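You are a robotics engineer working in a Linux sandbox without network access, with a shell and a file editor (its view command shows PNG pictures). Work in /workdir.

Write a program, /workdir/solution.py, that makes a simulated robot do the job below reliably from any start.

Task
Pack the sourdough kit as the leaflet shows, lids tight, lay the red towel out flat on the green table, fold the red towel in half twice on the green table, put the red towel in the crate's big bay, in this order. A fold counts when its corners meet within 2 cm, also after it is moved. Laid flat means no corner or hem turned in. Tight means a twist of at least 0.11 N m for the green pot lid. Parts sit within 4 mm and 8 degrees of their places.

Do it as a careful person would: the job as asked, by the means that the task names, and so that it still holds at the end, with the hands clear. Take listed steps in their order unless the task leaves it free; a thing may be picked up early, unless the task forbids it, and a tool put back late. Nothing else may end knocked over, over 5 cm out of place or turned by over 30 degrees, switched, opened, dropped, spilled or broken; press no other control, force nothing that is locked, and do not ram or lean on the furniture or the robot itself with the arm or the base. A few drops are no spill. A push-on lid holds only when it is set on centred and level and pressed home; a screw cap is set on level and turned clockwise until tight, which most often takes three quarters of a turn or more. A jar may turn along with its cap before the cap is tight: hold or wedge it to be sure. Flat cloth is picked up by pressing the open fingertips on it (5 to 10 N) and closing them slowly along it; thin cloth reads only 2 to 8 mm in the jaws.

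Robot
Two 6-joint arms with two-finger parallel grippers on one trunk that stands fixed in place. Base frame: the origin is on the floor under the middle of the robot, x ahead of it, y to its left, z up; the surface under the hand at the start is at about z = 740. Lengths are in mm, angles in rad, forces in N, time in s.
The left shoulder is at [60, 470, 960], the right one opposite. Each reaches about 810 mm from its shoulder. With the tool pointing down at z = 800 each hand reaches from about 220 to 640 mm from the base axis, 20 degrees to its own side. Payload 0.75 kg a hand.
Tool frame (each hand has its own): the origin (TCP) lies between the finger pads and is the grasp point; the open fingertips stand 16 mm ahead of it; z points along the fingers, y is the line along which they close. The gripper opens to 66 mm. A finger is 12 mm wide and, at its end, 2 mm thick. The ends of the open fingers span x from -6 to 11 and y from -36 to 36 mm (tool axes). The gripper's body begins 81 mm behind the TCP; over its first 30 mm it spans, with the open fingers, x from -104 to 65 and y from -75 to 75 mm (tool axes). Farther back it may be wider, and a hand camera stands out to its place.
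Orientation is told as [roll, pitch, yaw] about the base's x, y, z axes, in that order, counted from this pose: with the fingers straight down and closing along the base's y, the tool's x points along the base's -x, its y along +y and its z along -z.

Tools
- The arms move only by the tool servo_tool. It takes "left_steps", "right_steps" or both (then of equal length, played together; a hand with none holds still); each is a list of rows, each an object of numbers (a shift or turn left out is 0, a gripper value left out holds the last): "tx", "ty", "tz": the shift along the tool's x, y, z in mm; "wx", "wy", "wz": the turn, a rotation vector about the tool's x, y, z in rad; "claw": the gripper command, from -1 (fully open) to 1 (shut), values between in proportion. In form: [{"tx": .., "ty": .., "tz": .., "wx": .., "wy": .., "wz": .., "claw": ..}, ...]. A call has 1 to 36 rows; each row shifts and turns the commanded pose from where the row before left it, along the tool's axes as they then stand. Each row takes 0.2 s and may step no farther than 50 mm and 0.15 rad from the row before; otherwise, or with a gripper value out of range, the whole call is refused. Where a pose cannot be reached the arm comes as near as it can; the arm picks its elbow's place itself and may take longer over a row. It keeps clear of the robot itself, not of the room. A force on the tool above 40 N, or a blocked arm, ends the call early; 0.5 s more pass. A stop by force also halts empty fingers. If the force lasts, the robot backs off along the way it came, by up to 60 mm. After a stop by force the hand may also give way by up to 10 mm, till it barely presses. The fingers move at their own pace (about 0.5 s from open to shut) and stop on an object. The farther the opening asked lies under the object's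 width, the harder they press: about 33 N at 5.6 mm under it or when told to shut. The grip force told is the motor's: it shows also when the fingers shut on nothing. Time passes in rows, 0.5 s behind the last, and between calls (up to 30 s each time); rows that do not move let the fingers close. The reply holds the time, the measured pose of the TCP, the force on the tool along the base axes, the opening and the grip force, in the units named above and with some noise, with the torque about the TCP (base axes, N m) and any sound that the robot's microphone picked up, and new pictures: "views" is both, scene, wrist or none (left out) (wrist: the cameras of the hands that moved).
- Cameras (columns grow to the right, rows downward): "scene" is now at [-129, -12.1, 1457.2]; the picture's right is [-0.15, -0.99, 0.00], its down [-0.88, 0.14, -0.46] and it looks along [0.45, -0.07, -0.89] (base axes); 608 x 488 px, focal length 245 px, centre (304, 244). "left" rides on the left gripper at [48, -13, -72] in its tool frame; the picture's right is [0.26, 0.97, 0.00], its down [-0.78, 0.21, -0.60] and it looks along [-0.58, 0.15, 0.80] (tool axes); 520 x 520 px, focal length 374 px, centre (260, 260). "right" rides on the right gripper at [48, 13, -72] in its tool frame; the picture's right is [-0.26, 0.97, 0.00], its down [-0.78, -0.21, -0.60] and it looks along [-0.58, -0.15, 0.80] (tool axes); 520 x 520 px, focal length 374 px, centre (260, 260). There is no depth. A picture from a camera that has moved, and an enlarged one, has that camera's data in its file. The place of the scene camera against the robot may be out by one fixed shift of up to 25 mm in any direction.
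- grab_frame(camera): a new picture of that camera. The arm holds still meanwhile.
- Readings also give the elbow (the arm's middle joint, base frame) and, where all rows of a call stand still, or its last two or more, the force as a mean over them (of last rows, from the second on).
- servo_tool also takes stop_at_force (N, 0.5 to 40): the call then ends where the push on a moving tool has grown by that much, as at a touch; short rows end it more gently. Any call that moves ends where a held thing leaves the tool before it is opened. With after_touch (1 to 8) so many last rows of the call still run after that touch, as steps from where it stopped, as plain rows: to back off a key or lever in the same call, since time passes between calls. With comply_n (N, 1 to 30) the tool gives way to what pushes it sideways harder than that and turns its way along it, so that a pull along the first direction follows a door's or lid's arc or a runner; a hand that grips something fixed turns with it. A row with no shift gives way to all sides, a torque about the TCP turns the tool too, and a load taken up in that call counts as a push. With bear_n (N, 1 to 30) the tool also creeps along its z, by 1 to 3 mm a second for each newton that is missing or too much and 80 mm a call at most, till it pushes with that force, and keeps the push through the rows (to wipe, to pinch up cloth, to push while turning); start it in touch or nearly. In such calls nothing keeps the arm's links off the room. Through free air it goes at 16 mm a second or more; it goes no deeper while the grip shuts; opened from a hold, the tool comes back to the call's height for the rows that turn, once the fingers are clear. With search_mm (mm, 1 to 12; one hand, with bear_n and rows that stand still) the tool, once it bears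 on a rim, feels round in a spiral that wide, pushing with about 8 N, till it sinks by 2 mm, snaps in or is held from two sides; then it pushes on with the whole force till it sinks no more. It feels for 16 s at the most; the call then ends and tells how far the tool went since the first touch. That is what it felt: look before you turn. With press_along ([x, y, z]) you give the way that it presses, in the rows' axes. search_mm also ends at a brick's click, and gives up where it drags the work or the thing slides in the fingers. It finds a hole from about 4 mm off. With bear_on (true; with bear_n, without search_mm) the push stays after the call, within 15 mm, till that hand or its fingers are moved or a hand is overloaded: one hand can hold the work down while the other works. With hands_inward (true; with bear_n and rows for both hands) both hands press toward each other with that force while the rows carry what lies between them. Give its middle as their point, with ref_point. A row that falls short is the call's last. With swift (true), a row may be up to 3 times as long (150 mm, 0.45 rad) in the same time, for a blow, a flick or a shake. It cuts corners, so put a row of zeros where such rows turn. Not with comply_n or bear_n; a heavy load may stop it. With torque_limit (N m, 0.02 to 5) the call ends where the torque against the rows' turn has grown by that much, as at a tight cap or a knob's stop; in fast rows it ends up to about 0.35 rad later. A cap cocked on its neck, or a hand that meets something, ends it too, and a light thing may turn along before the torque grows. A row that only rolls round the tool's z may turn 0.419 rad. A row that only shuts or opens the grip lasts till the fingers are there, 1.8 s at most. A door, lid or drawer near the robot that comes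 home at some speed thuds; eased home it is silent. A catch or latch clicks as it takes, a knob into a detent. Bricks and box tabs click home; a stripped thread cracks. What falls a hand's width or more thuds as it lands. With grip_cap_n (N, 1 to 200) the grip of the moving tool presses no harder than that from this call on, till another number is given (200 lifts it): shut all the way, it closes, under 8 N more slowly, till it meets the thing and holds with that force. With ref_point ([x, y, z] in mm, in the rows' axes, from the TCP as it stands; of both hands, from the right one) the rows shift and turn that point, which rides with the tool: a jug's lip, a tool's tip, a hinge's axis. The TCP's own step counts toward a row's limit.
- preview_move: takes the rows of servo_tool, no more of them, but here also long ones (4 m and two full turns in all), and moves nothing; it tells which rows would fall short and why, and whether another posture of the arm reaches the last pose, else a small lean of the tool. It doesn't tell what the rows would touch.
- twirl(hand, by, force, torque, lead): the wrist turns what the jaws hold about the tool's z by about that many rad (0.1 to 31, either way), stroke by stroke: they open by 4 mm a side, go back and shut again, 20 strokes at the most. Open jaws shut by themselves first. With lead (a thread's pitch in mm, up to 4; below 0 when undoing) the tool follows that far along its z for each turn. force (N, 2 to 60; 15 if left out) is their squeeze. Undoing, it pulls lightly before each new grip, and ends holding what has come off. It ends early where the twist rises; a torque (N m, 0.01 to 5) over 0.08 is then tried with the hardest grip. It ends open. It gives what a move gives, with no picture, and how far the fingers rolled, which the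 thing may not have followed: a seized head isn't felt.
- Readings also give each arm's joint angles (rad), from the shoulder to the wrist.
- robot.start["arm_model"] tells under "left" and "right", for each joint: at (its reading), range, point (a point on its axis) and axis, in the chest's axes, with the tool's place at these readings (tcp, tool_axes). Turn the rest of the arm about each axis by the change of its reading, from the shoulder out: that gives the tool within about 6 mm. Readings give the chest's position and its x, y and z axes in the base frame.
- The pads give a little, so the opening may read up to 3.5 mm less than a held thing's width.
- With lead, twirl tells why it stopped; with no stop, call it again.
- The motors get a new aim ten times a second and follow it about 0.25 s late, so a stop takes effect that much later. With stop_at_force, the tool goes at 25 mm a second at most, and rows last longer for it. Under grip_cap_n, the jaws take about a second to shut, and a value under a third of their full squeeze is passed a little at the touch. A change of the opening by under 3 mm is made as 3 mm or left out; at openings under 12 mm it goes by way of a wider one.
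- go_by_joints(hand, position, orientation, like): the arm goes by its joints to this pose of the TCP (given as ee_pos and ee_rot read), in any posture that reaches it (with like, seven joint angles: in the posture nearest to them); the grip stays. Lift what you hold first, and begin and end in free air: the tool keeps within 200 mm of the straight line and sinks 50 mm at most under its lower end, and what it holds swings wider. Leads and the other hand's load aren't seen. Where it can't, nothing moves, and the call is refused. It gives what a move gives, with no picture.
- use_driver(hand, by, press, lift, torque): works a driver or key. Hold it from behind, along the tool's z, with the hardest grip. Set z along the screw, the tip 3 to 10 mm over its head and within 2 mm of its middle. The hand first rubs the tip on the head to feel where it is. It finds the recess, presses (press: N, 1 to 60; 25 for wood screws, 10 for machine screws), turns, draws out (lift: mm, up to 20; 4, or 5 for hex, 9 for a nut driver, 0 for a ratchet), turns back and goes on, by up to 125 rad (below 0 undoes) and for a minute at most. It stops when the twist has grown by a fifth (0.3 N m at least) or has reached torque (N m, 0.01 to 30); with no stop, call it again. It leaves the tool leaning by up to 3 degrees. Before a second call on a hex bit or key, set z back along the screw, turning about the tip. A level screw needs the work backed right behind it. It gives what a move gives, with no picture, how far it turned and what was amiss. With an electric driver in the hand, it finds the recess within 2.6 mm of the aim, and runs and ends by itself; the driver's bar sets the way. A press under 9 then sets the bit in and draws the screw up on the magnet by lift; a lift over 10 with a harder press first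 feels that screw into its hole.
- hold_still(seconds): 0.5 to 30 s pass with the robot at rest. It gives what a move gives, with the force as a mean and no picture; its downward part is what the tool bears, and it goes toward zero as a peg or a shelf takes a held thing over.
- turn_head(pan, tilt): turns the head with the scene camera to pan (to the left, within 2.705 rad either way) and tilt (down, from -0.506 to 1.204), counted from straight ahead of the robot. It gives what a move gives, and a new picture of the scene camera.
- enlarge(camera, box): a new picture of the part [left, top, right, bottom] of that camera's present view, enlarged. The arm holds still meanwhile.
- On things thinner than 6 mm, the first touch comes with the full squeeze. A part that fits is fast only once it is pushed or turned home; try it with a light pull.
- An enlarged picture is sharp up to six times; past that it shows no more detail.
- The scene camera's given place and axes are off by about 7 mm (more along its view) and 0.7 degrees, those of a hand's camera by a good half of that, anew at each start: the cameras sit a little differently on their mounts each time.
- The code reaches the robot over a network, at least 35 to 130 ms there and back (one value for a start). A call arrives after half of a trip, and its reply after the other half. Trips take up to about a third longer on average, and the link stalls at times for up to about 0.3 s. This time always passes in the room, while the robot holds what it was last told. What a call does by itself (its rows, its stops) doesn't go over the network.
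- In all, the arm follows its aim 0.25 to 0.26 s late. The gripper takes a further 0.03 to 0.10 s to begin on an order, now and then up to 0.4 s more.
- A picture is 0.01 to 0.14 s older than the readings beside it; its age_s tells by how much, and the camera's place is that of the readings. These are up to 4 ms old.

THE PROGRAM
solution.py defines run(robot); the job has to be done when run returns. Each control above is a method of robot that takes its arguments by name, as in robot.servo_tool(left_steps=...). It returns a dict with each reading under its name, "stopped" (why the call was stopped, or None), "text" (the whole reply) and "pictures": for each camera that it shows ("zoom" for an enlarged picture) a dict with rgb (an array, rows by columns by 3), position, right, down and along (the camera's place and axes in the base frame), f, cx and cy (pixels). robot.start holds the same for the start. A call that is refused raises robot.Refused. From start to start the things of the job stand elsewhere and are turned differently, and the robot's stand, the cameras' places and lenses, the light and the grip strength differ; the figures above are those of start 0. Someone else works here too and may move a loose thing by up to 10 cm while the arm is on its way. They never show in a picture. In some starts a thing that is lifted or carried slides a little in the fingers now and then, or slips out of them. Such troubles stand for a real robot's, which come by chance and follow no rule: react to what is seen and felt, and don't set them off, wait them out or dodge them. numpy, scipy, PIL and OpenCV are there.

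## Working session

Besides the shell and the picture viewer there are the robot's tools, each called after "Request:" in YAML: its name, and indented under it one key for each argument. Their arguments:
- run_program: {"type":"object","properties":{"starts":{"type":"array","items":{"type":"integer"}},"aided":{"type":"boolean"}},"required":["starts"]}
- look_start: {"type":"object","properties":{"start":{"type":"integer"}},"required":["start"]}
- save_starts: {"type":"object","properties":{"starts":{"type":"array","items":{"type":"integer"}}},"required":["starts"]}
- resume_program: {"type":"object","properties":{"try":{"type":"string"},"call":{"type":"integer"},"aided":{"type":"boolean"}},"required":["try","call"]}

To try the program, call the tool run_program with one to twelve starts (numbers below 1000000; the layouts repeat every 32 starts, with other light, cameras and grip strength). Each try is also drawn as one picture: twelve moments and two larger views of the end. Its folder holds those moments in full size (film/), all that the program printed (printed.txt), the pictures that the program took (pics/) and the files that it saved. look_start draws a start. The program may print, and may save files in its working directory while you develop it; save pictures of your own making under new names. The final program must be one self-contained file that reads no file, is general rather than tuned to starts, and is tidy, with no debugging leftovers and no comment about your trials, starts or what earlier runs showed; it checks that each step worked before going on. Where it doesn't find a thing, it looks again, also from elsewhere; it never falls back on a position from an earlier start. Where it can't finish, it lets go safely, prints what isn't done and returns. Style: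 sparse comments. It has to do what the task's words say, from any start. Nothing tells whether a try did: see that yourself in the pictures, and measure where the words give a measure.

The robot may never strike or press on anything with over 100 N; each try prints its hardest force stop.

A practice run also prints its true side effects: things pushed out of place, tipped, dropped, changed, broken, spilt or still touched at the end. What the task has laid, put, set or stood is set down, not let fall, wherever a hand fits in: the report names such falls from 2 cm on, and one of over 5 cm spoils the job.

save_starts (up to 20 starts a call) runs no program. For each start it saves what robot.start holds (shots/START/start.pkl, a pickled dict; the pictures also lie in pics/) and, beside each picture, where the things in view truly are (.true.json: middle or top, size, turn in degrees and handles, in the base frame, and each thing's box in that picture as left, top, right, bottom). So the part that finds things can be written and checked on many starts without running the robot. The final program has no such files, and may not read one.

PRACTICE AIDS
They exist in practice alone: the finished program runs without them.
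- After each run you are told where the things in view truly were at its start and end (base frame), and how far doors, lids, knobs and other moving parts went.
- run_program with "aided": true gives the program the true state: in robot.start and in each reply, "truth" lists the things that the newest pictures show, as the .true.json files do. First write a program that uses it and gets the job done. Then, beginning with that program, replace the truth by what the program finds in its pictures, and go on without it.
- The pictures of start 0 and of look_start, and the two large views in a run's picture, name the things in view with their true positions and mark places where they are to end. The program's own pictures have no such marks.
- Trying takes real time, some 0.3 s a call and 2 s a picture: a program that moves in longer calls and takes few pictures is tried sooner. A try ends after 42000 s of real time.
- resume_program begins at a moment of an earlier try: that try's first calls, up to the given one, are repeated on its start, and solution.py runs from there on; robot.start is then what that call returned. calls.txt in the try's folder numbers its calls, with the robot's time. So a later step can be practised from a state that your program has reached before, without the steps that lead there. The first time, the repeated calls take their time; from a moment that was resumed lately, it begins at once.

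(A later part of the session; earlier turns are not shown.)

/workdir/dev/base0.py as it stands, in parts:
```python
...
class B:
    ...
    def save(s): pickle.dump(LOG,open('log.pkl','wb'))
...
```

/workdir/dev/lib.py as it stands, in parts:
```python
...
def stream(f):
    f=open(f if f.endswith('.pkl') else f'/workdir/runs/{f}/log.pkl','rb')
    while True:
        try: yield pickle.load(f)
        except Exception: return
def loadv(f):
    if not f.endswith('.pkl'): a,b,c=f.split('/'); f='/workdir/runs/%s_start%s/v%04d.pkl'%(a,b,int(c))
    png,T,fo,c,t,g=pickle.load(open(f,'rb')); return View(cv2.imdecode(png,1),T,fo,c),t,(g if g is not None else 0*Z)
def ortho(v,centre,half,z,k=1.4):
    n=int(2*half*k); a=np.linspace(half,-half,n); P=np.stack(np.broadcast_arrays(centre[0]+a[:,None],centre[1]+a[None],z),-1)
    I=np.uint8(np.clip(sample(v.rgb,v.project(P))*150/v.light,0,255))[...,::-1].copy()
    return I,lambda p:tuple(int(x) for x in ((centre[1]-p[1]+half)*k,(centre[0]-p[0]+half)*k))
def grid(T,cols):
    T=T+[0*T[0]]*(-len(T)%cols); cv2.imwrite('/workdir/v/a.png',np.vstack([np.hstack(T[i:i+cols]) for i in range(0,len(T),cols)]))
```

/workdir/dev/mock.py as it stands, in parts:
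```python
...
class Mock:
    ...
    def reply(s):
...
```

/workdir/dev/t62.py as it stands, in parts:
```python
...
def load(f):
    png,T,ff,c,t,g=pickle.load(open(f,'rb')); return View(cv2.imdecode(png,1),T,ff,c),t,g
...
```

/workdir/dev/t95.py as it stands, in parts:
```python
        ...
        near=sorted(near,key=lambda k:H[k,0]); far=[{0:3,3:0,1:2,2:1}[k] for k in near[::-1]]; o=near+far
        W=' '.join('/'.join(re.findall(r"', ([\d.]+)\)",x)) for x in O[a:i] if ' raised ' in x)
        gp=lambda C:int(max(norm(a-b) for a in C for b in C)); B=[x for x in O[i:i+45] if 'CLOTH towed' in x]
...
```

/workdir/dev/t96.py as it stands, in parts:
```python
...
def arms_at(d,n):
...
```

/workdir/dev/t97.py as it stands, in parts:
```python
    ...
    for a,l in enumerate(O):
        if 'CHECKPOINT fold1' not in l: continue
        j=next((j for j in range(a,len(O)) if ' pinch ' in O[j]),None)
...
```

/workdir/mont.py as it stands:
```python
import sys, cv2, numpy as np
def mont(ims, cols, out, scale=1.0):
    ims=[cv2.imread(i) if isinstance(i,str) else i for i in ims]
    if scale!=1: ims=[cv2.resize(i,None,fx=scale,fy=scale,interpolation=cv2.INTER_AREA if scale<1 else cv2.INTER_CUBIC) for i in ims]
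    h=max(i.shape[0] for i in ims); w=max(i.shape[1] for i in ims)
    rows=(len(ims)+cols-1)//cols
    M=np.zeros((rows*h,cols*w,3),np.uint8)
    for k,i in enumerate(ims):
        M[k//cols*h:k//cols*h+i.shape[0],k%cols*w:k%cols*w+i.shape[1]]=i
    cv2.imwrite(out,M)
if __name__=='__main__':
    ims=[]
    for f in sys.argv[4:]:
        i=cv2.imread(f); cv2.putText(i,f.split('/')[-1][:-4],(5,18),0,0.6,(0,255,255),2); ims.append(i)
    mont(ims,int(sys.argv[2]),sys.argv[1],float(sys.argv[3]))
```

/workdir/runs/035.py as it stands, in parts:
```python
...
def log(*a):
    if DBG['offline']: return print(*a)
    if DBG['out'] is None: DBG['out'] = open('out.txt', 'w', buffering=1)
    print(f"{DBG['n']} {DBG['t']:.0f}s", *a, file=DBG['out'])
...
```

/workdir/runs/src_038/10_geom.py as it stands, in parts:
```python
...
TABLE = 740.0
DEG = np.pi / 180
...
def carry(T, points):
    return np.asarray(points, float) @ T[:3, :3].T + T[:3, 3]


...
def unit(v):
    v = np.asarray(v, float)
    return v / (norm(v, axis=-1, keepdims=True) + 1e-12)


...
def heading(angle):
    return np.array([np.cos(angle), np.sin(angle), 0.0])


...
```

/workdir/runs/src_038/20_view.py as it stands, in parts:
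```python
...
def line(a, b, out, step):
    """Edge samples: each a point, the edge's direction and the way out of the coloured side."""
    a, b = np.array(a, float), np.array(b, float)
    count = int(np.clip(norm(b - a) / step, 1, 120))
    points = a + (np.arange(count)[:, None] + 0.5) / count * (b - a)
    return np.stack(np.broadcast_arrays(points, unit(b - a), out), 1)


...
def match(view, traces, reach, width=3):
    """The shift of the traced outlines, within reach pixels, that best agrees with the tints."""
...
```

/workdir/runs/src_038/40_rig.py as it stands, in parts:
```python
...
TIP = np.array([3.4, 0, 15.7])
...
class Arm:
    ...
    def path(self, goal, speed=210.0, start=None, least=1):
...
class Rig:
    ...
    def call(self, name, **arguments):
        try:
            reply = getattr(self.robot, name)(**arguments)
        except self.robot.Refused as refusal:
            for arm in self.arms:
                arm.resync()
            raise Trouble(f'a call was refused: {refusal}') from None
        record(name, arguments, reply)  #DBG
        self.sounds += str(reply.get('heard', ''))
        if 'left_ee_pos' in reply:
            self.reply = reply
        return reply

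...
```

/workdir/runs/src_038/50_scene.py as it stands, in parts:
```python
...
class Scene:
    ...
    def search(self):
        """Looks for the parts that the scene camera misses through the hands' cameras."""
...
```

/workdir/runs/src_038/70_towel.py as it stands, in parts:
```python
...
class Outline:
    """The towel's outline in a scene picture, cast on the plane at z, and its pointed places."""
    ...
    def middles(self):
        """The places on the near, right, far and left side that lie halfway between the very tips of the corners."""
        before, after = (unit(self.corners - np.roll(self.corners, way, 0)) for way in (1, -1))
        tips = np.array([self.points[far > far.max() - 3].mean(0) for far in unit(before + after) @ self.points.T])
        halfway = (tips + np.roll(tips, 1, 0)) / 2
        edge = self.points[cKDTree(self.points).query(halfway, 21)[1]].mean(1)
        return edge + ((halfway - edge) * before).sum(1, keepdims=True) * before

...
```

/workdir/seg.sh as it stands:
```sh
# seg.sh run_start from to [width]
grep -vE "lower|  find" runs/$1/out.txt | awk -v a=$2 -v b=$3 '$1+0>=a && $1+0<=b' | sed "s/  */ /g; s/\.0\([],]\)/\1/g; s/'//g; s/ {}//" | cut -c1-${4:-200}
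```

View /workdir/v/a.png

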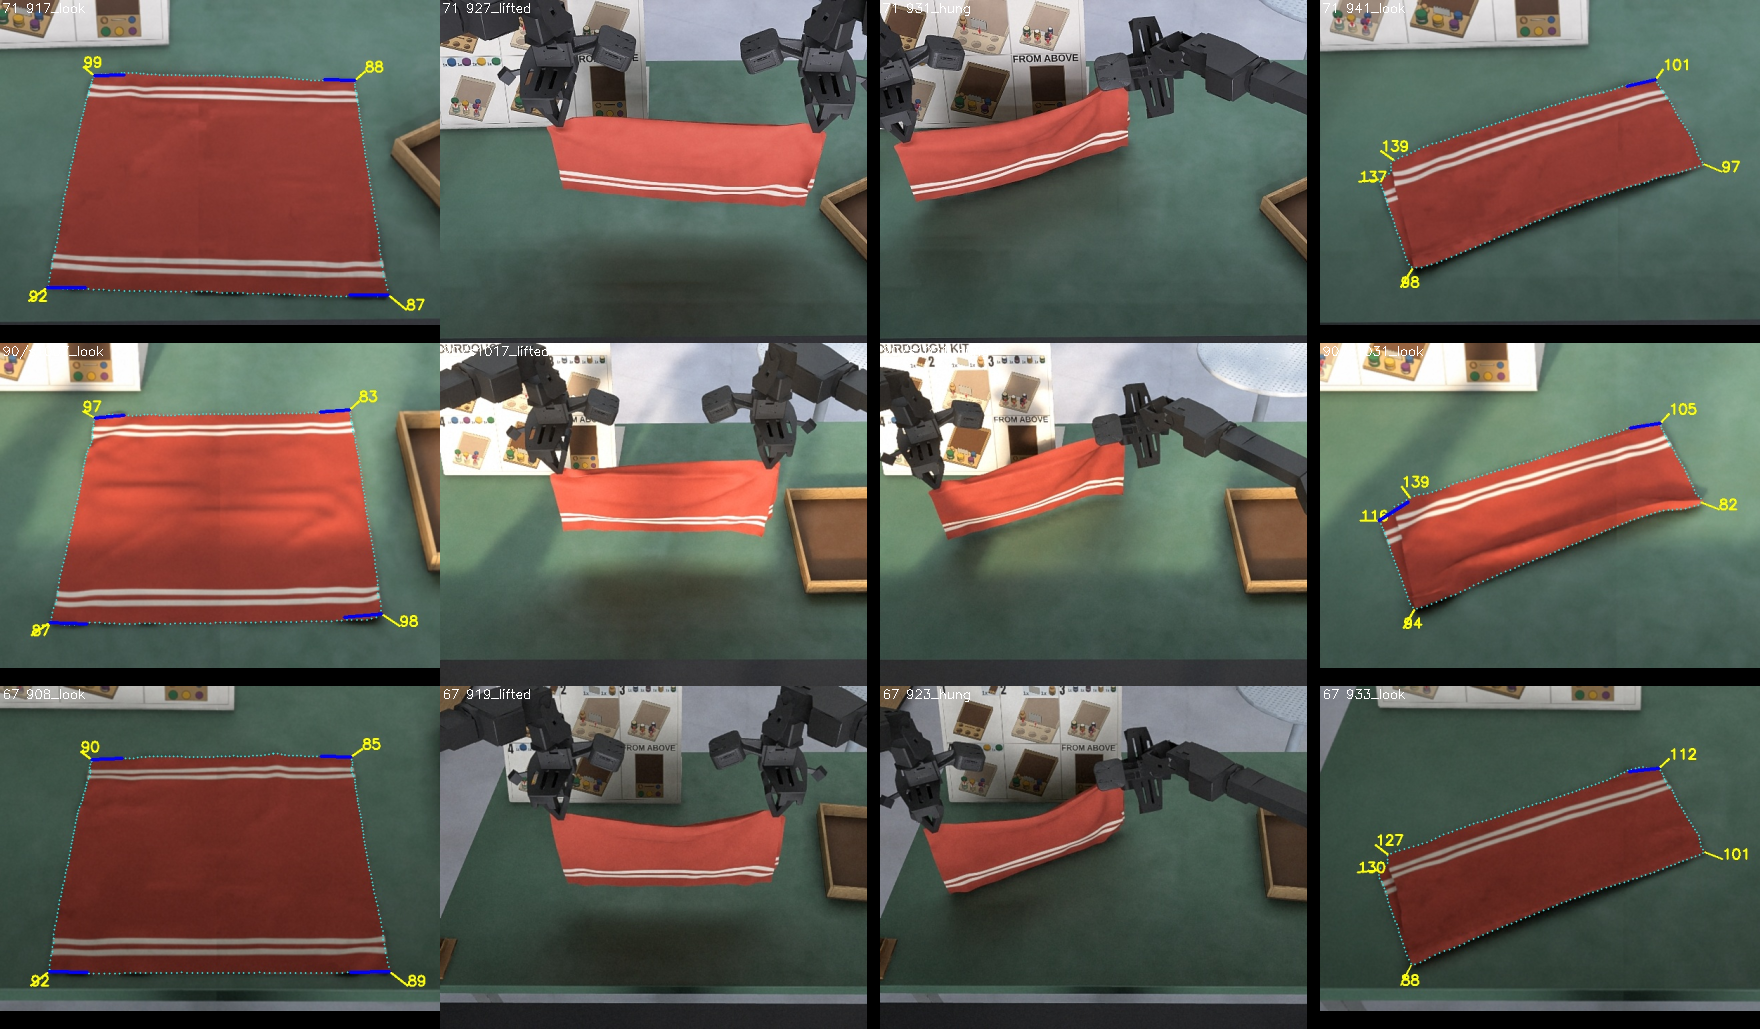

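```bash
cd /workdir; ls -d runs/src_* | tr '\n' ' '; ls *.md *.txt notes* 2>/dev/null; for d in runs/src_*; do echo $d $(cat $d/7*.py 2>/dev/null | grep -A1 -E "def (fold|halve|double)[a-z_]*" | grep -E 'def |"""' | cut -c1-130 | tr -s ' ' | tr '\n' ' ' | cut -c1-330); done | awk '{k=$0; sub(/^[^ ]+/,"",k); if(k!=p) print; p=k}'; ls dev/x*.py | tr '\n' ' '; grep -l -i "fold" dev/x*.py | tr '\n' ' '
```

```text
runs/src_031 runs/src_032 runs/src_035 runs/src_037 runs/src_038 NOTES.md
runs/src_031 def halve(self, drape, sides, margins, spine, angle, lead): """Lifts the towel by the middles of two sides, so that both halves hang, and lays them down together.""" def fold_lengthwise(self): """Leaves the doubled towel aslant, so that each hand reaches the middle of one long side.""" def fold_across(self):
runs/src_032 def halve(self, drape, sides, margins, offset): """Lifts the towel by the middles of two sides, so that both halves hang. def fold_lengthwise(self): """Leaves the doubled towel aslant, so that each hand reaches the middle of one long side.""" def fold_across(self): """Lands the halves on the table over the crate's end wall
runs/src_035 def halve(self, drape, sides, margins, offset): """Lifts the towel by the middles of two sides, so that both halves hang. def fold_lengthwise(self): """Leaves the doubled towel aslant, so that each hand reaches the middle of one long side.""" def fold_across(self): """Returns the way that the new crease faces."""
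runs/src_037 def halve(self, drape, sides, margins): """Lifts the towel by the middles of two sides, so that both halves hang. def fold_lengthwise(self): """Leaves the doubled towel aslant, so that each hand reaches the middle of one long side.""" def fold_across(self): """Leaves the new crease toward the robot."""
runs/src_038 def halve(self, drape, sides, margins, extra): """Lifts the towel by the middles of two sides, so that both halves hang. def fold_lengthwise(self): """Leaves the doubled towel aslant, so that each hand reaches the middle of one long side.""" def fold_across(self): """Leaves the new crease toward the robot. To catch both la
dev/x1.py dev/x10.py dev/x11.py dev/x12.py dev/x13.py dev/x14.py dev/x15.py dev/x16.py dev/x2.py dev/x2_028.py dev/x3.py dev/x4.py dev/x5.py dev/x6.py dev/x7.py dev/x8.py dev/x9.py dev/x9b.py dev/x10.py dev/x11.py dev/x12.py dev/x15.py dev/x16.py dev/x2.py dev/x2_028.py dev/x3.py dev/x4.py dev/x5.py dev/x6.py dev/x8.py dev/x9.py dev/x9b.py 
```

```bash
cd /workdir/dev; cat > t104.py <<'E'
# fold 1: pinch offset against lifted and laid length differences
from lib import *
import re
R=[]
for d in sorted(sum([glob.glob('../runs/%s_start*'%a) for a in sys.argv[1:]],[])):
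    if not os.path.exists(d+'/out.txt'): continue
    O=open(d+'/out.txt').read().splitlines(); ends=[int(l.split()[0]) for l in O if ' fold1 [' in l]
    if not ends: continue
    C=[None]; L=[None]; g=([0*Z]+[np.array(re.search(r'\[(.*)\]',l)[1].split(),float) for l in O if ' gauge ' in l])[-1]
    for name,k,r,t in stream(d+'/log.pkl'):
        T=[x for x in r.get('truth') or [] if x['name']=='red towel']; C.append(np.array(T[0]['own_corners'])+g if T else None); L.append(r)
    for e in ends:
        P={}
        for l in O:
            m=re.match(r'(\d+) \d+s pinch (\w+) \[(.*?)\] lean (\d+) \[(.*?)\] ([\d.]+) ?([\d.]+)?',l)
            if m and int(m[1])<e: P[m[2]]=(int(m[1]),np.array(m[3].split(),float),np.array(m[5].split(),float),float(m[6]),float(m[7] or 0))
        n=P['left'][0]; h,f=(max([0]+[int(l.split()[0]) for l in O if 'CLOTH '+k in l and int(l.split()[0])<e]) for k in('hung','lifted'))
        if any(C[i] is None for i in(n-2,n,h,e,f)) or any(L[i].get('stopped') is not None for i in range(n-3,n)): continue
        a,b=P['left'][1],P['right'][1]; u=unit(a-b); w=np.cross(u,Z); A=C[n-2]; s=(A-a)@w; t=(A-(a+b)/2)@u; H=heading(25*DEG)
        for side,hand in((-1,'right'),(1,'left')):
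            i,j=[next(k for k in range(4) if t[k]*side>0 and s[k]*q>0) for q in(-1,1)]
            R.append((int(d[8:11]),int(d.split('start')[1]),n,side,P[hand][4],s[i]+s[j],t[j]-t[i],s[j]-s[i],P[hand][2]@w,P[hand][3],L[f][hand+'_grip_width'] if hand+'_grip_width' in L[f] else 0,C[f][i,2]-C[f][j,2],(C[h+2][j]-C[h+2][i])@H,(C[n]-A)[i]@w,(C[n]-A)[j]@w,(C[h+2][j]-C[h+2][i])@np.cross(Z,H),C[f][i,2],C[f][j,2],L[f-1][hand+'_ee_pos'][2]))
R=np.array(R); np.save('f1.npy',R)
E
export OMP_NUM_THREADS=1; python3 t104.py 028 030 031 032 035 037 038; cat > t105.py <<'E'
import numpy as np,cv2
R=np.load('f1.npy'); print(len(R),[(int(r),sorted(set(R[R[:,0]==r,4]))) for r in sorted(set(R[:,0]))])
def plot(x,y,name,xr=30,yr=45):
    I=np.full((330,330,3),255,np.uint8)
    for k in range(-40,41,10):
        cv2.line(I,(0,int(165-k*160/yr)),(330,int(165-k*160/yr)),(120 if k==0 else 220,)*3); cv2.line(I,(int(165+k*160/xr),0),(int(165+k*160/xr),330),(120 if k==0 else 220,)*3)
    for a,b,r in zip(x,y,R): cv2.circle(I,(int(165+a*160/xr),int(165-b*160/yr)),3,(0,0,255) if r[4]>53 else (255,0,0),-1 if r[3]>0 else 1)
    cv2.putText(I,name,(4,14),0,.45,(0,0,0)); return I
cv2.imwrite('../v/a.png',np.hstack([plot(R[:,5],R[:,11],'offset / lifted'),plot(R[:,11],R[:,12],'lifted / laid'),plot(-R[:,6]*R[:,3],R[:,12],'shear*side / laid'),plot(R[:,18]-R[:,16]-165,R[:,18]-R[:,17]-165,'hang near / far')]))
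E
python3 t105.py
```

```text
112 [(30, [np.float64(50.0)]), (31, [np.float64(50.0)]), (32, [np.float64(50.0)]), (35, [np.float64(50.0)]), (37, [np.float64(50.0)]), (38, [np.float64(56.0)])]
```

View /workdir/v/a.png

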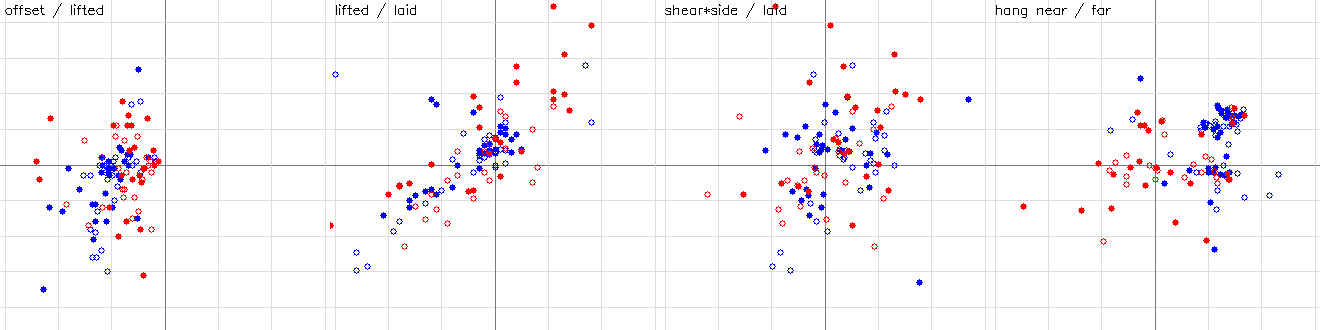

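```bash
cd /workdir; grep -n -A12 "def halve" runs/src_031/75_fold.py | cut -c1-150 | tail -10; python3 - <<'E'
import numpy as np,glob,re,collections
np.set_printoptions(suppress=True,linewidth=160,precision=0)
R=np.load('dev/f1.npy'); hn,hf=R[:,18]-R[:,16],R[:,18]-R[:,17]; good=(hn>172)&(hf>172)
for k in range(0,len(R),2):
    if good[k] and good[k+1]: print('%d/%d'%tuple(R[k,:2]),'shear',R[k:k+2,6],'laid',R[k:k+2,12],R[k:k+2,15],end=' | ')
print()
B=R[:,4]<53
for lo,hi in ((-30,-14),(-14,-11.5),(-11.5,-9.5),(-9.5,-7),(-7,5)):
    m=B&(R[:,5]>=lo)&(R[:,5]<hi); print(lo,hi,m.sum(),'good',good[m].sum(),'near short',(hn[m]<=172).sum(),'far short',(hf[m]<=172).sum())
print('width good',np.sort(R[good,9]*10)[::4],np.sort(R[good,10]*10)[::4]); print('bad',np.sort(R[~good,9]*10)[::4],np.sort(R[~good,10]*10)[::4])
S=collections.defaultdict(list)
for f in glob.glob('runs/0*_start*/out.txt'):
    for l in open(f):
        m=re.match(r'(\d+) \d+s pinch (\w+) \[(.*?)\] lean (\d+) \[(.*?)\] ([\d.]+) ([\d.]+)',l)
        if m: S[round(float(m[7]))].append(float(m[6])>.8)
print({g:(sum(v),len(v)) for g,v in sorted(S.items()) if g>24})
E
```

```text
447-            left, right = outline.middles()[sides]
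448-            along = unit(left - right)
449-            return np.array([left - (margins[0] + deeper) * along, right + margins[1] * along]) + 2.5 * np.cross(along, Z)
450-
451-        self.lift(drape, plan, 3).comb()
452-        drape.lay(spine + GAPE / 2 * heading(angle), angle, lead)
453-        self.hands.slip_off(-heading(angle))
454-        return self.look(4)
455-
456-    def square(self, outline, angle, ground=TABLE, wall=np.inf):
30/10 shear [10. -8.] laid [-2.  3.] [ 8. -5.] | 31/34 shear [-0. -5.] laid [12. 10.] [-0.  1.] | 31/44 shear [ 4. -2.] laid [ 4. 15.] [-1. -1.] | 31/48 shear [9. 5.] laid [0. 8.] [-1. -0.] | 31/50 shear [ 3. -3.] laid [4. 4.] [ 2. -1.] | 31/53 shear [9. 2.] laid [ 7. -1.] [6. 5.] | 31/55 shear [4. 1.] laid [2. 4.] [ 2. -2.] | 32/25 shear [12. -0.] laid [15.  4.] [8. 2.] | 32/42 shear [ -2. -12.] laid [7. 3.] [-1. -6.] | 35/0 shear [3. 1.] laid [9. 4.] [5. 0.] | 35/2 shear [5. 2.] laid [4. 6.] [ 4. -2.] | 35/4 shear [-2. -4.] laid [4. 3.] [ 1. -5.] | 37/64 shear [-2.  1.] laid [4. 9.] [-1. -5.] | 37/68 shear [8. 7.] laid [1. 9.] [ 5. -1.] | 38/70 shear [ 6. -2.] laid [6. 7.] [ 4. -3.] | 38/73 shear [ -2. -10.] laid [ 5. 11.] [ -2. -10.] | 
-30 -14 8 good 3 near short 1 far short 5
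-14 -11.5 13 good 4 near short 0 far short 9
-11.5 -9.5 19 good 13 near short 1 far short 6
-9.5 -7 10 good 10 near short 0 far short 0
-7 5 14 good 9 near short 4 far short 2
width good [22. 22. 23. 24. 26. 30. 52. 66. 70. 73. 75. 81.] [0. 0. 0. 0. 0. 0. 0. 0. 0. 0. 0. 0.]
bad [ 21.  23.  23.  23.  24.  27.  27.  31.  63.  68.  78.  84.  86.  91.  94.  98. 101.] [0. 0. 0. 0. 0. 0. 0. 0. 0. 0. 0. 0. 0. 0. 0. 0. 0.]
{25: (3, 4), 26: (4, 4), 28: (0, 1), 31: (1, 1), 34: (5, 6), 35: (2, 2), 41: (4, 4), 50: (1812, 1857), 56: (50, 50), 58: (9, 10), 66: (3, 3)}
```

```bash
cd /workdir/dev; python3 - <<'E'
import numpy as np
np.set_printoptions(suppress=True,linewidth=160,precision=0)
R=np.load('f1.npy'); hn,hf=R[:,18]-R[:,16],R[:,18]-R[:,17]
for r,a,b in zip(R,hn,hf):
    if r[4]<53 and (a<=172 or r[5]>-9.5 and b<=172): print('%d/%d %d side%d'%tuple(r[:4]),'off %.0f shear %.0f len %.0f miss %.1f w %.1f'%tuple(r[5:10]),'mv',r[13:15],'hang %.0f %.0f laid %.0f'%(a,b,r[12]))
E
cat > t106.py <<'E'
# fold 2: per corner distance from the pinch line before, and hanging length after the lift
from lib import *
import re
np.set_printoptions(precision=0)
for d in sorted(sum([glob.glob('../runs/%s_start*'%a) for a in sys.argv[1:]],[])):
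    if not os.path.exists(d+'/out.txt'): continue
    O=open(d+'/out.txt').read().splitlines(); st=[i for i,l in enumerate(O) if 'CHECKPOINT fold1' in l]
    if not st: continue
    C=[None]; L=[None]; g=([0*Z]+[np.array(re.search(r'\[(.*)\]',l)[1].split(),float) for l in O if ' gauge ' in l])[-1]
    for name,k,r,t in stream(d+'/log.pkl'):
        T=[x for x in r.get('truth') or [] if x['name']=='red towel']; C.append(np.array(T[0]['own_corners'])+g if T else None); L.append(r)
    for i in st:
        P={}; W=[]; f=None; n0=int(O[i].split()[0])
        for l in O[i:]:
            m=re.match(r'(\d+) \d+s pinch (\w+) \[(.*?)\] lean (\d+) \[(.*?)\] ([\d.]+)',l)
            if m: P[m[2]]=(int(m[1]),np.array(m[3].split(),float),np.array(m[5].split(),float))
            if 'raised' in l: W.append('/'.join(re.findall(r"', ([\d.]+)",l)))
            if 'CLOTH lifted' in l: f=int(l.split()[0]); break
            if 'TROUBLE' in l: break
        if not f or C[f] is None or C[n0] is None: continue
        a,b=P['left'][1],P['right'][1]; u=unit(a-b); w=np.cross(u,Z); A=C[n0]; s=(A-a)@w; o=np.lexsort((A[:,2],s>0))
        stop=any(L[k].get('stopped') for k in range(n0,f))
        print(d[9:].replace('_start','/'),f,'s',np.int32(s[o]),'t',np.int32(((A-a)@u)[o]),'miss %.0f %.0f'%(P['left'][2]@w,P['right'][2]@w),'hang',np.int32(L[f-1]['left_ee_pos'][2]-C[f][o,2]),*W,'STOP'*stop)
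E
OMP_NUM_THREADS=1 python3 t106.py 031 032 035 037 038
```

```text
31/48 1524 side1 off -5 shear -13 len 344 miss -0.6 w 8.4 mv [21. -9.] hang 162 189 laid 49
31/61 1536 side-1 off -5 shear 9 len 339 miss 1.3 w 4.2 mv [ 31. -14.] hang 157 175 laid 12
31/61 1536 side1 off -5 shear 3 len 342 miss -2.6 w 2.3 mv [ 21. -23.] hang 177 162 laid -9
37/65 854 side-1 off -6 shear 5 len 352 miss -0.1 w 6.3 mv [ 36. -15.] hang 161 178 laid 28
37/65 1180 side-1 off -7 shear 13 len 351 miss 1.2 w 9.1 mv [ 51. -19.] hang 168 168 laid -0
37/78 1465 side1 off -11 shear -8 len 351 miss 0.6 w 2.7 mv [ 36. -24.] hang 171 163 laid -6
37/79 1006 side1 off -16 shear -8 len 355 miss -0.6 w 8.4 mv [ 47. -20.] hang 167 160 laid -0
31/34 1097 s [-198 -200  192  192] t [13 24  4 16] miss 0 0 hang [199 196 199 193] STOP
31/44 825 s [-201 -200  191  192] t [ 5 21 11 15] miss 2 1 hang [198 195 196 193] 
31/48 1057 s [-199 -198  193  193] t [14 21 15 16] miss 2 -1 hang [193 194 200 192] 
31/50 1011 s [-198 -196  191  190] t [21 26 13 17] miss -1 0 hang [202 195 200 196] STOP
31/53 906 s [-195 -199  197  192] t [22 22 10 15] miss -1 1 hang [247 166 245 187] STOP
31/55 922 s [-199 -198  193  191] t [18 22 18 20] miss 2 -4 hang [199 195 196 179] 
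32/10 293 s [-193 -205  198  192] t [24 16 15 15] miss -1 0 hang [186 184 186 170] STOP
32/19 453 s [-196 -180  188  199] t [ 20 -14  11 -17] miss 2 -3 hang [196 173 193 190] 
32/25 416 s [-189 -176  181  189] t [-31 -40  24   9] miss 1 1 hang [206 247 178 237] 
32/42 406 s [-201 -197  192  191] t [16 19 18  9] miss -0 -1 hang [197 193 194 203] STOP
32/57 314 s [-193 -183  191  186] t [-30 -10  13  22] miss -0 -1 hang [231 202 233 170] STOP
35/0 374 s [-199 -199  192  188] t [15 19  9 18] miss 1 -1 hang [203 201 203 198] 
35/2 339 s [-200 -199  189  192] t [15 20 14 10] miss -1 -1 hang [199 194 188 198] 
35/4 370 s [-201 -197  189  190] t [21 23 14 17] miss 2 -3 hang [203 196 200 193] 
35/7 429 s [-185 -194  202  188] t [29 21 11 14] miss 1 1 hang [177 165 204 184] 
37/64 1027 s [-205 -199  188  189] t [11 20 15 19] miss -1 -4 hang [203 196 201 196] 3.8/5.3 
37/65 1217 s [-201 -202  194  188] t [18 20 12 13] miss 0 -2 hang [195 195 198 185] 3.4/3.6 
37/68 1402 s [-202 -201  190  185] t [11 20 13 15] miss -0 -3 hang [202 198 204 201] 4.5/3.5 
37/74 1005 s [-202 -201  190  190] t [22 29 10 14] miss 2 -2 hang [200 175 177 180] 2.2/3.8 2.7/3.8 2.4/3.8 3.0/5.7 STOP
37/78 941 s [-198 -205  192  188] t [27 18 13 15] miss 2 -4 hang [201 197 201 181] 4.2/3.0 
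37/79 1082 s [-212 -201  178  186] t [31 32  6 -6] miss 0 -0 hang [197 176 163 182] 2.2/0.0 2.9/2.5 9.5/2.9 2.2/2.4 3.8/2.0 3.8/3.1 STOP
37/79 1381 s [-193 -196  196  197] t [31 20  8  0] miss 1 -2 hang [165 193 173 180] 2.1/2.0 2.7/0.0 2.2/0.0 4.1/2.8 3.9/5.5 STOP
37/83 896 s [-202 -195  185  190] t [23 27 23  7] miss 0 -2 hang [216 195 183 193] 2.3/1.9 4.2/3.0 STOP
38/70 890 s [-204 -201  192  189] t [10 17 10 16] miss 0 -1 hang [199 182 200 194] 2.8/3.9 4.5/3.9 STOP
38/73 936 s [-210 -199  185  187] t [ 8 20 21 24] miss 3 -2 hang [221 200 189 184] 6.3/3.4 
38/86 1087 s [-207 -194  172  187] t [16 13 25 13] miss -0 -1 hang [214 187 176 191] 2.9/4.7 3.2/4.7 STOP
38/89 900 s [-200 -201  185  189] t [19 13 12 13] miss 0 2 hang [195 197 196 192] 3.8/2.9 3.8/3.4 
38/92 904 s [-196 -202  190  184] t [24 17 13 12] miss 2 -4 hang [200 198 193 187] 3.4/5.8 
```

```bash
cd /workdir; python3 -c "import mujoco" 2>&1 | tail -1; bash seg.sh 038_start92 918 1008 150 | grep -E "pinch|raised|!|CLOTH" | uniq -f2 | head -30;  bash seg.sh 038_start89 915 948 150 | grep -E "pinch|raised|!|CLOTH|moved"; bash seg.sh 038_start70 871 904 170 | grep -E "pinch|raised|!|CLOTH"
```

```text
918 1306s CLOTH [[469, 136, 741], [480, 129, 741], [481, 130, 743], [470, 140, 748]] 0.26 768.0
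932 1320s pinch right [316.8 47.9 742. ] lean 8 [-8.9 6.7 1.1] 6.8 50.0 9
933 1322s raised [(right, 2.0)]
944 1330s CLOTH [[487, 135, 741], [497, 128, 742], [498, 130, 744], [485, 138, 749]] 0.27 768.0
950 1344s pinch right [333.5 46.8 742. ] lean 8 [-10. 6.2 0.6] 0.0 50.0 9
951 1346s ! servo_tool {stopped: stopped in row 4 (right hand): the held thing left the tool; the commanded pose is now the measured one}
951 1346s raised [(right, 0.0)]
962 1354s CLOTH [[494, 136, 741], [505, 129, 743], [504, 130, 744], [485, 142, 748]] 0.27 766.0
968 1367s pinch right [339.1 48.5 742. ] lean 8 [-12.4 5.7 0.7] 4.4 50.0 9
969 1369s ! servo_tool {stopped: stopped in row 4 (right hand): the held thing left the tool; the commanded pose is now the measured one}
969 1369s raised [(right, 0.0)]
980 1377s CLOTH [[501, 137, 741], [511, 130, 743], [511, 131, 744], [492, 143, 748]] 0.26 766.0
986 1391s pinch right [344.3 53. 742. ] lean 8 [-12. 8.1 0. ] 4.1 50.0 9
987 1392s raised [(right, 1.7)]
998 1400s CLOTH [[515, 142, 741], [525, 135, 743], [524, 136, 744], [496, 152, 749]] 0.27 763.0
1004 1414s pinch right [362.3 55.9 742. ] lean 8 [-12. 8.4 -0. ] 3.1 50.0 9
1005 1416s raised [(right, 2.4)]
915 1249s CLOTH [[493, 115, 743], [492, 121, 743], [477, 130, 741], [487, 116, 743]] 0.26 765.0
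923 1249s CLOTH [[493, 115, 743], [492, 121, 743], [477, 130, 741], [487, 116, 743]] 0.26 765.0
930 1262s pinch right [322.2 37.7 742. ] lean 8 [-6.5 5.5 0.9] 4.4 50.0 9
931 1264s raised [(right, 3.9)]
933 1273s moved True [(right, array([ 8.4, 8. , -0.6]), 3.9, 7, [-8.8, 1.2, 2.2])]
934 1273s CLOTH towed [[451, -239, 749], [449, -238, 750], [443, -244, 746], [452, -239, 748]] 0.25 776.0
948 1282s CLOTH [[451, -238, 749], [449, -239, 750], [443, -244, 746], [452, -238, 748]] 0.26 770.0
871 1182s CLOTH [[608, -1, 742], [604, -7, 741], [436, 353, 741], [444, 354, 741]] 0.5 758.0
873 1182s CLOTH [[608, -1, 742], [604, -7, 741], [436, 353, 741], [444, 354, 741]] 0.5 758.0
880 1198s ! servo_tool {stopped: stopped in row 5 (left hand): the held thing left the tool; the commanded pose is now the measured one}
882 1201s pinch left [512.4 163.9 742. ] lean 17 [-2.3 -0.8 0.8] 3.1 7.0 20
882 1201s pinch right [389.9 107. 742. ] lean 33 [-0.1 0.7 2.2] 4.2 7.0 20
883 1202s raised [(left, 2.8), (right, 3.9)]
887 1211s pinch left [512.4 163.9 742. ] lean 17 [ 0.6 -0.2 1.1] 4.5 50.0 23
888 1212s raised [(left, 4.5), (right, 3.9)]
890 1215s CLOTH lifted [[540, 159, 804], [531, 159, 798], [528, 169, 799], [537, 183, 816]] 0.06 998.0
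893 1225s CLOTH hung [[381, 119, 763], [377, 109, 758], [372, 112, 758], [355, 129, 777]] 0.06 960.0
896 1228s CLOTH laid [[490, 114, 744], [492, 109, 742], [484, 108, 741], [452, 134, 741]] 0.24 778.0
904 1239s CLOTH [[488, 113, 744], [491, 107, 742], [485, 107, 741], [452, 134, 741]] 0.26 774.0
```

```bash
cd /workdir/dev; cat > t107.py <<'E'
# tow pinches: fingertips after bear and after closing, drawn over the packet
__name__='x'; exec(open('t96.py').read()); np.set_printoptions(precision=0); T=[]
for a in sys.argv[1:]:
    r,s,n=a.split('/'); n=int(n); d='../runs/%s_start%s'%(r,s)
    f=max(f for f in glob.glob(d+'/v*.pkl') if int(f[-8:-4])<n); v,t,g=loadv(f); o=Outline(v,TABLE+14); out=[]
    rig,_=arms_at(d,n); I,px=ortho(v,rig.arms[1].tip+60*X,125,TABLE+14,1.3)
    for k,c in ((n-2,(255,0,0)),(n-1,(0,255,255)),(n,(255,255,0))):
        rig,_=arms_at(d,k); arm=rig.arms[1]; P=sorted([carry(arm.tool,TIP+q*(arm.width/2+1)*Y) for q in(1,-1)],key=first)
        out+=['|',P[0]-[0,0,740],P[1]-[0,0,740],np.array(rig.reply['right_ft_force'])]
        for p in P: cv2.circle(I,px(p),2,c,-1)
    print(a,'edge %.0f'%o.middles()[0][0],*out[4:]); T.append(I)
grid(T,len(T))
E
OMP_NUM_THREADS=1 python3 t107.py 038/92/932 038/92/950 038/89/930 037/78/969 037/64/1057
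```

```text
038/92/932 edge 282 | [265.  47.  -0.] [316.  51.   7.] [-0.  0. 14.] | [304.  54.   2.] [312.  55.   4.] [-6. -9. 10.]
038/92/950 edge 298 | [281.  49.   0.] [332.  48.   7.] [-1. -1. 12.] | [323.  53.   2.] [324.  53.   3.] [-6. -7.  9.]
038/89/930 edge 288 | [273.  36.   0.] [324.  36.   7.] [ 0.  2. 14.] | [313.  43.   2.] [319.  43.   3.] [-5. -7.  9.]
037/78/969 edge 285 | [259.  43.  -0.] [310.  48.   7.] [-2. -2. 15.] | [303.  54.   4.] [305.  55.   4.] [-7. -7. 12.]
037/64/1057 edge 285 | [262.  50.  -0.] [314.  54.   6.] [ -4. -10.  17.] | [305.  58.   1.] [312.  58.   2.] [-6. -9.  9.]
```

View /workdir/v/a.png

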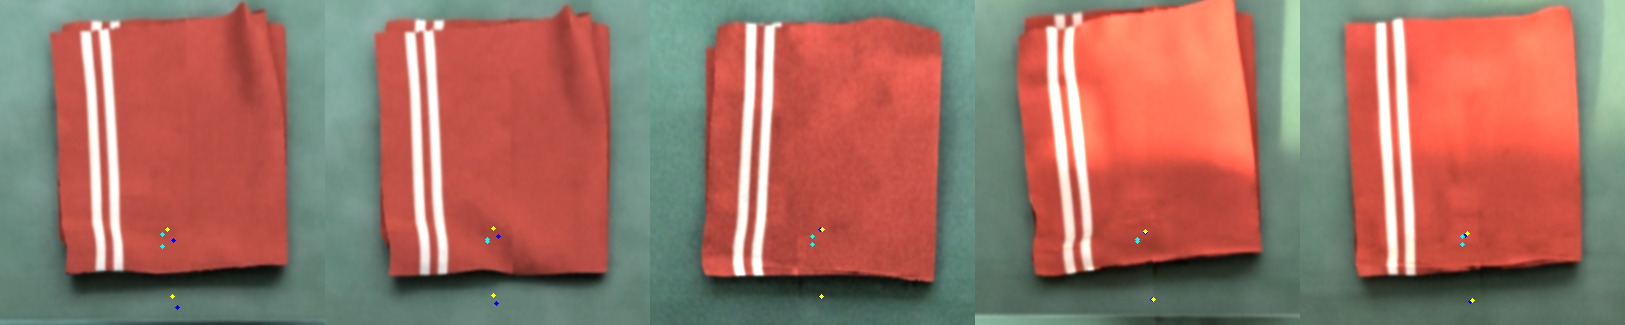

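```bash
cd /workdir/dev; OMP_NUM_THREADS=1 python3 t94.py 038 | cut -c1-400; cat t82.py | head -20; cat t92.py | head -20
```

```text
67 
  @795 r1[3*] lF[1*|3* 367] rT[-|2* 357] N FLAT@906 
  @951 l1[-] rF[-|- 332] N X F N X F r1[2] lF[0|2 462] rT[0|3* 306] N N X F FLAT@1483
70 
  @721 l1[-] rF[-|- 380] rF[- 380] lT[3*|- 303] N FLAT@837 
  @913 l1[01] rF[-* 345] lT[0*|-* 385] lF[0* 385] rT[0*|- 350] rF[- 350] lF[3*|- 270] lF[3* 270] lF[2*|1 304] N F r1[0*] lF[2*|0* 434] lT[3|0* 362] N FLAT@1275 
  @1318 l1[3] rF[3|1 396] lT[2|1 328] N N X
71 
  @709 l1[3] rF[3|1* 359] rT[3|0 337] N r1[1*] lT[3*|1* 418] rT[3*|0 316] N FLAT@915 
  @958 l1[3] rF[3|-* 351] lT[2|-* 354] lF[2 354] rT[2|0 476] lF[3|0* 345] N FLAT@1119 
  @1162 l1[3] rF[3|1 386] lT[2|1 294] N N X F FLAT@1389
73 
  @783 r1[3*] lF[-*|3* 350] rT[-*|2 360] N FLAT@890 
  @959 l1[-] rF[-|0* 356] rT[-|1* 282] rF[1* 282] lF[3*|1* 412] rT[3*|0* 295] rF[0* 295] lF[2|0* 455] rT[2|1* 330] N FLAT@1182 
  @1226 l1[2] rF[2|0 439] lT[3*|0 339] N N X F FLAT@1453 
  @1496 l1[2*]
84 
  @772 r1[3*] lF[10*|-* 326] lF[10* 326] rF[3* 282] lF[0* 314] rT[0*|2 487] lF[1|2 329] N N X F X F r1[2] lF[0*|2 497] rT[0*|3* 352] N N FLAT@1339 
  @1382 l1[-] rF[-|2 409] lT[1*|2 360] N
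86 
  @787 r1[3*] lF[1*|3* 488] ! l1[1* 488] rF[1*|3 439] lT[0*|3 307] N X N FLAT@1032 
  @1130 l1[23*] rT[23*|1 273] rF[1 273] lF[3*|1 373] lT[2*|1 344] lF[2* 344] rF[2*|0 440] lT[3*|0 297] rF[3*|0* 262] rF[0* 262] lF[2*|0* 310] lF[2* 310] rF[- 305] lF[2*|- 317] lT[3|- 348] lF[3 348]
88 
  @750 l1[-] rF[-|- 357] rF[- 357] lF[3|1 371] lF[3 371] rF[3|1 398] lT[2|1 292] lF[2 292] rF[2|0 475] lT[3|0 342] N N FLAT@1012 
  @1055 l1[3*] rF[0* 256] lF[3*|-* 308] lT[2|-* 341] lF[2 341] rT[2|0 494] lF[3|0 330] N X F X F FLAT@1416 
  @1460 l1[3] rF[3|1 434] lT[2|1 342]
89 
  @735 l1[-] rF[-|1 452] lT[2*|1 358] N FLAT@849 
  @998 l1[-*] rF[-*|0* 324] lT[3|0* 287] N FLAT@1118 
  @1161 l1[3] rF[3|1 457] lT[2|1 359] N FLAT@1272 
  @1316 l1[2] rF[2|0 422] lT[3|0 360] N FLAT@1427 
  @1470 l1[3] rF[3|1 405] lT[2|1 321] N
90 
  @804 l1[3*] rF[3*|- 323] lT[2*|- 346] N X FLAT@1005 
  @1048 l1[-] rF[-|-* 311] lT[2|-* 372] N F N F N N r1[0] lF[-*|0 414] lT[3*|0 349] lF[3* 349] rT[3*|0* 328] rF[0* 328] lT[2|0* 432] ! l1[2 432] rF[2|0 450]
91 
  @676 l1[3*] rF[3*|1 471] lT[20*|1* 285] lF[20* 285] rF[20*|1* 247] rF[1* 247] lF[3*|1* 427] lT[2*|1* 343] N N X F FLAT@983 
  @1026 l1[3*] rT[-*|1 323] rF[1 323] lF[20*|1 311] rF[20*|1 252] rF[1 252] lF[3|1 368] lT[2|1 336] N F l1[2] rF[2|0 460] lT[3*|0 282] lF[3* 282] rF[3*|2* 202] rF[2* 202] lF[0|2* 401] lF[0 401]
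92 
  @775 r1[3*] lT[0|3* 323] N FLAT@858 
  @1017 l1[3] rF[3|1 395] rT[3|0 353] N FLAT@1124 
  @1167 l1[3] rF[3|1 392] lT[2*|1* 301] N FLAT@1274 
  @1317 l1[-*] rF[-* 245] lT[2*|-* 348] lF[2* 348] rF[2*|0 480] lT[3|0 344] N FLAT@1502
94 
  @755 r1[-*] lT[0|3* 326] lF[0 326] rF[0|-* 336] rT[0|2 317] rF[2 317] lT[1*|2 354] lF[1* 354] rT[1*|2* 340] rF[2* 340] lF[1*|2* 292] lF[1* 292] rF[1*|3 379] lT[0*|3 319] rF[0*|3* 303] rF[3* 303] lF[1|3* 439] lT[0|3* 330] N FLAT@1167 
  @1210 l1[-*] rF[-*|- 263] rF[2* 304] lF[0|2* 475] rT[0|3* 351] N FLAT@1391
# looks at NEATEN decisions (and the look right after each spread)
from lib import *
import re
T=[]
for run in sys.argv[2:]:
    a,b=run.split('/'); d='../runs/%s_start%s'%(a,b); L=open(d+'/out.txt').read().splitlines()
    for i,l in enumerate(L):
        if 'NEATEN' in l:
            n=int(l.split()[0]); v,t,g=loadv('%s/%d'%(run,n)); o=Outline(v); I,px=ortho(v,o.corners.mean(0),240,TABLE+2,.54)
            nxt=L[i+1].split()[-1][:4]
            cv2.putText(I,'%s/%d %s'%(b,n,nxt),(2,12),0,.45,(255,255,255),1); T.append(I)
            for k in np.flatnonzero(o.ears()): cv2.circle(I,px(o.corners[k]),4,(0,255,255),1)
grid(T,int(sys.argv[1]))
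# looks at REGRIP decisions, with the pinch that followed
from lib import *
import re
T=[]
for spec in sys.argv[2:]:
    a,b,n0,n1=spec.split('/'); L=open('../runs/%s_start%s/out.txt'%(a,b)).read().splitlines()
    for i,l in enumerate(L):
        if 'REGRIP' in l and int(n0)<=int(l.split()[0])<=int(n1):
            n=int(l.split()[0]); v,t,g=loadv('%s/%s/%d'%(a,b,n)); I,px=ortho(v,(470,30),250,TABLE+2,.46); I=I[10:-20]; q=lambda p:(px(p)[0],px(p)[1]-10)
            I=I.copy(); cv2.putText(I,'%s/%d %s%s'%(b,n,l.split()[3][0],l.split()[4][0]),(2,195),0,.42,(255,255,255),1); T.append(I)
            if t:
                for k,c in enumerate(np.array(t['own_corners'])+g): cv2.putText(I,str(k),np.add(q(v.onto(v.project(c),TABLE+2)),(-4,4)),0,.42,(255,255,0),1)
            m=next((re.search(r'pinch \w+ \[(.*?)\]',x) for x in L[i:i+25] if ' pinch ' in x),None)
            if m: cv2.circle(I,q(np.array(m[1].split(),float)),4,(0,255,255),1)
grid(T,int(sys.argv[1]))
```

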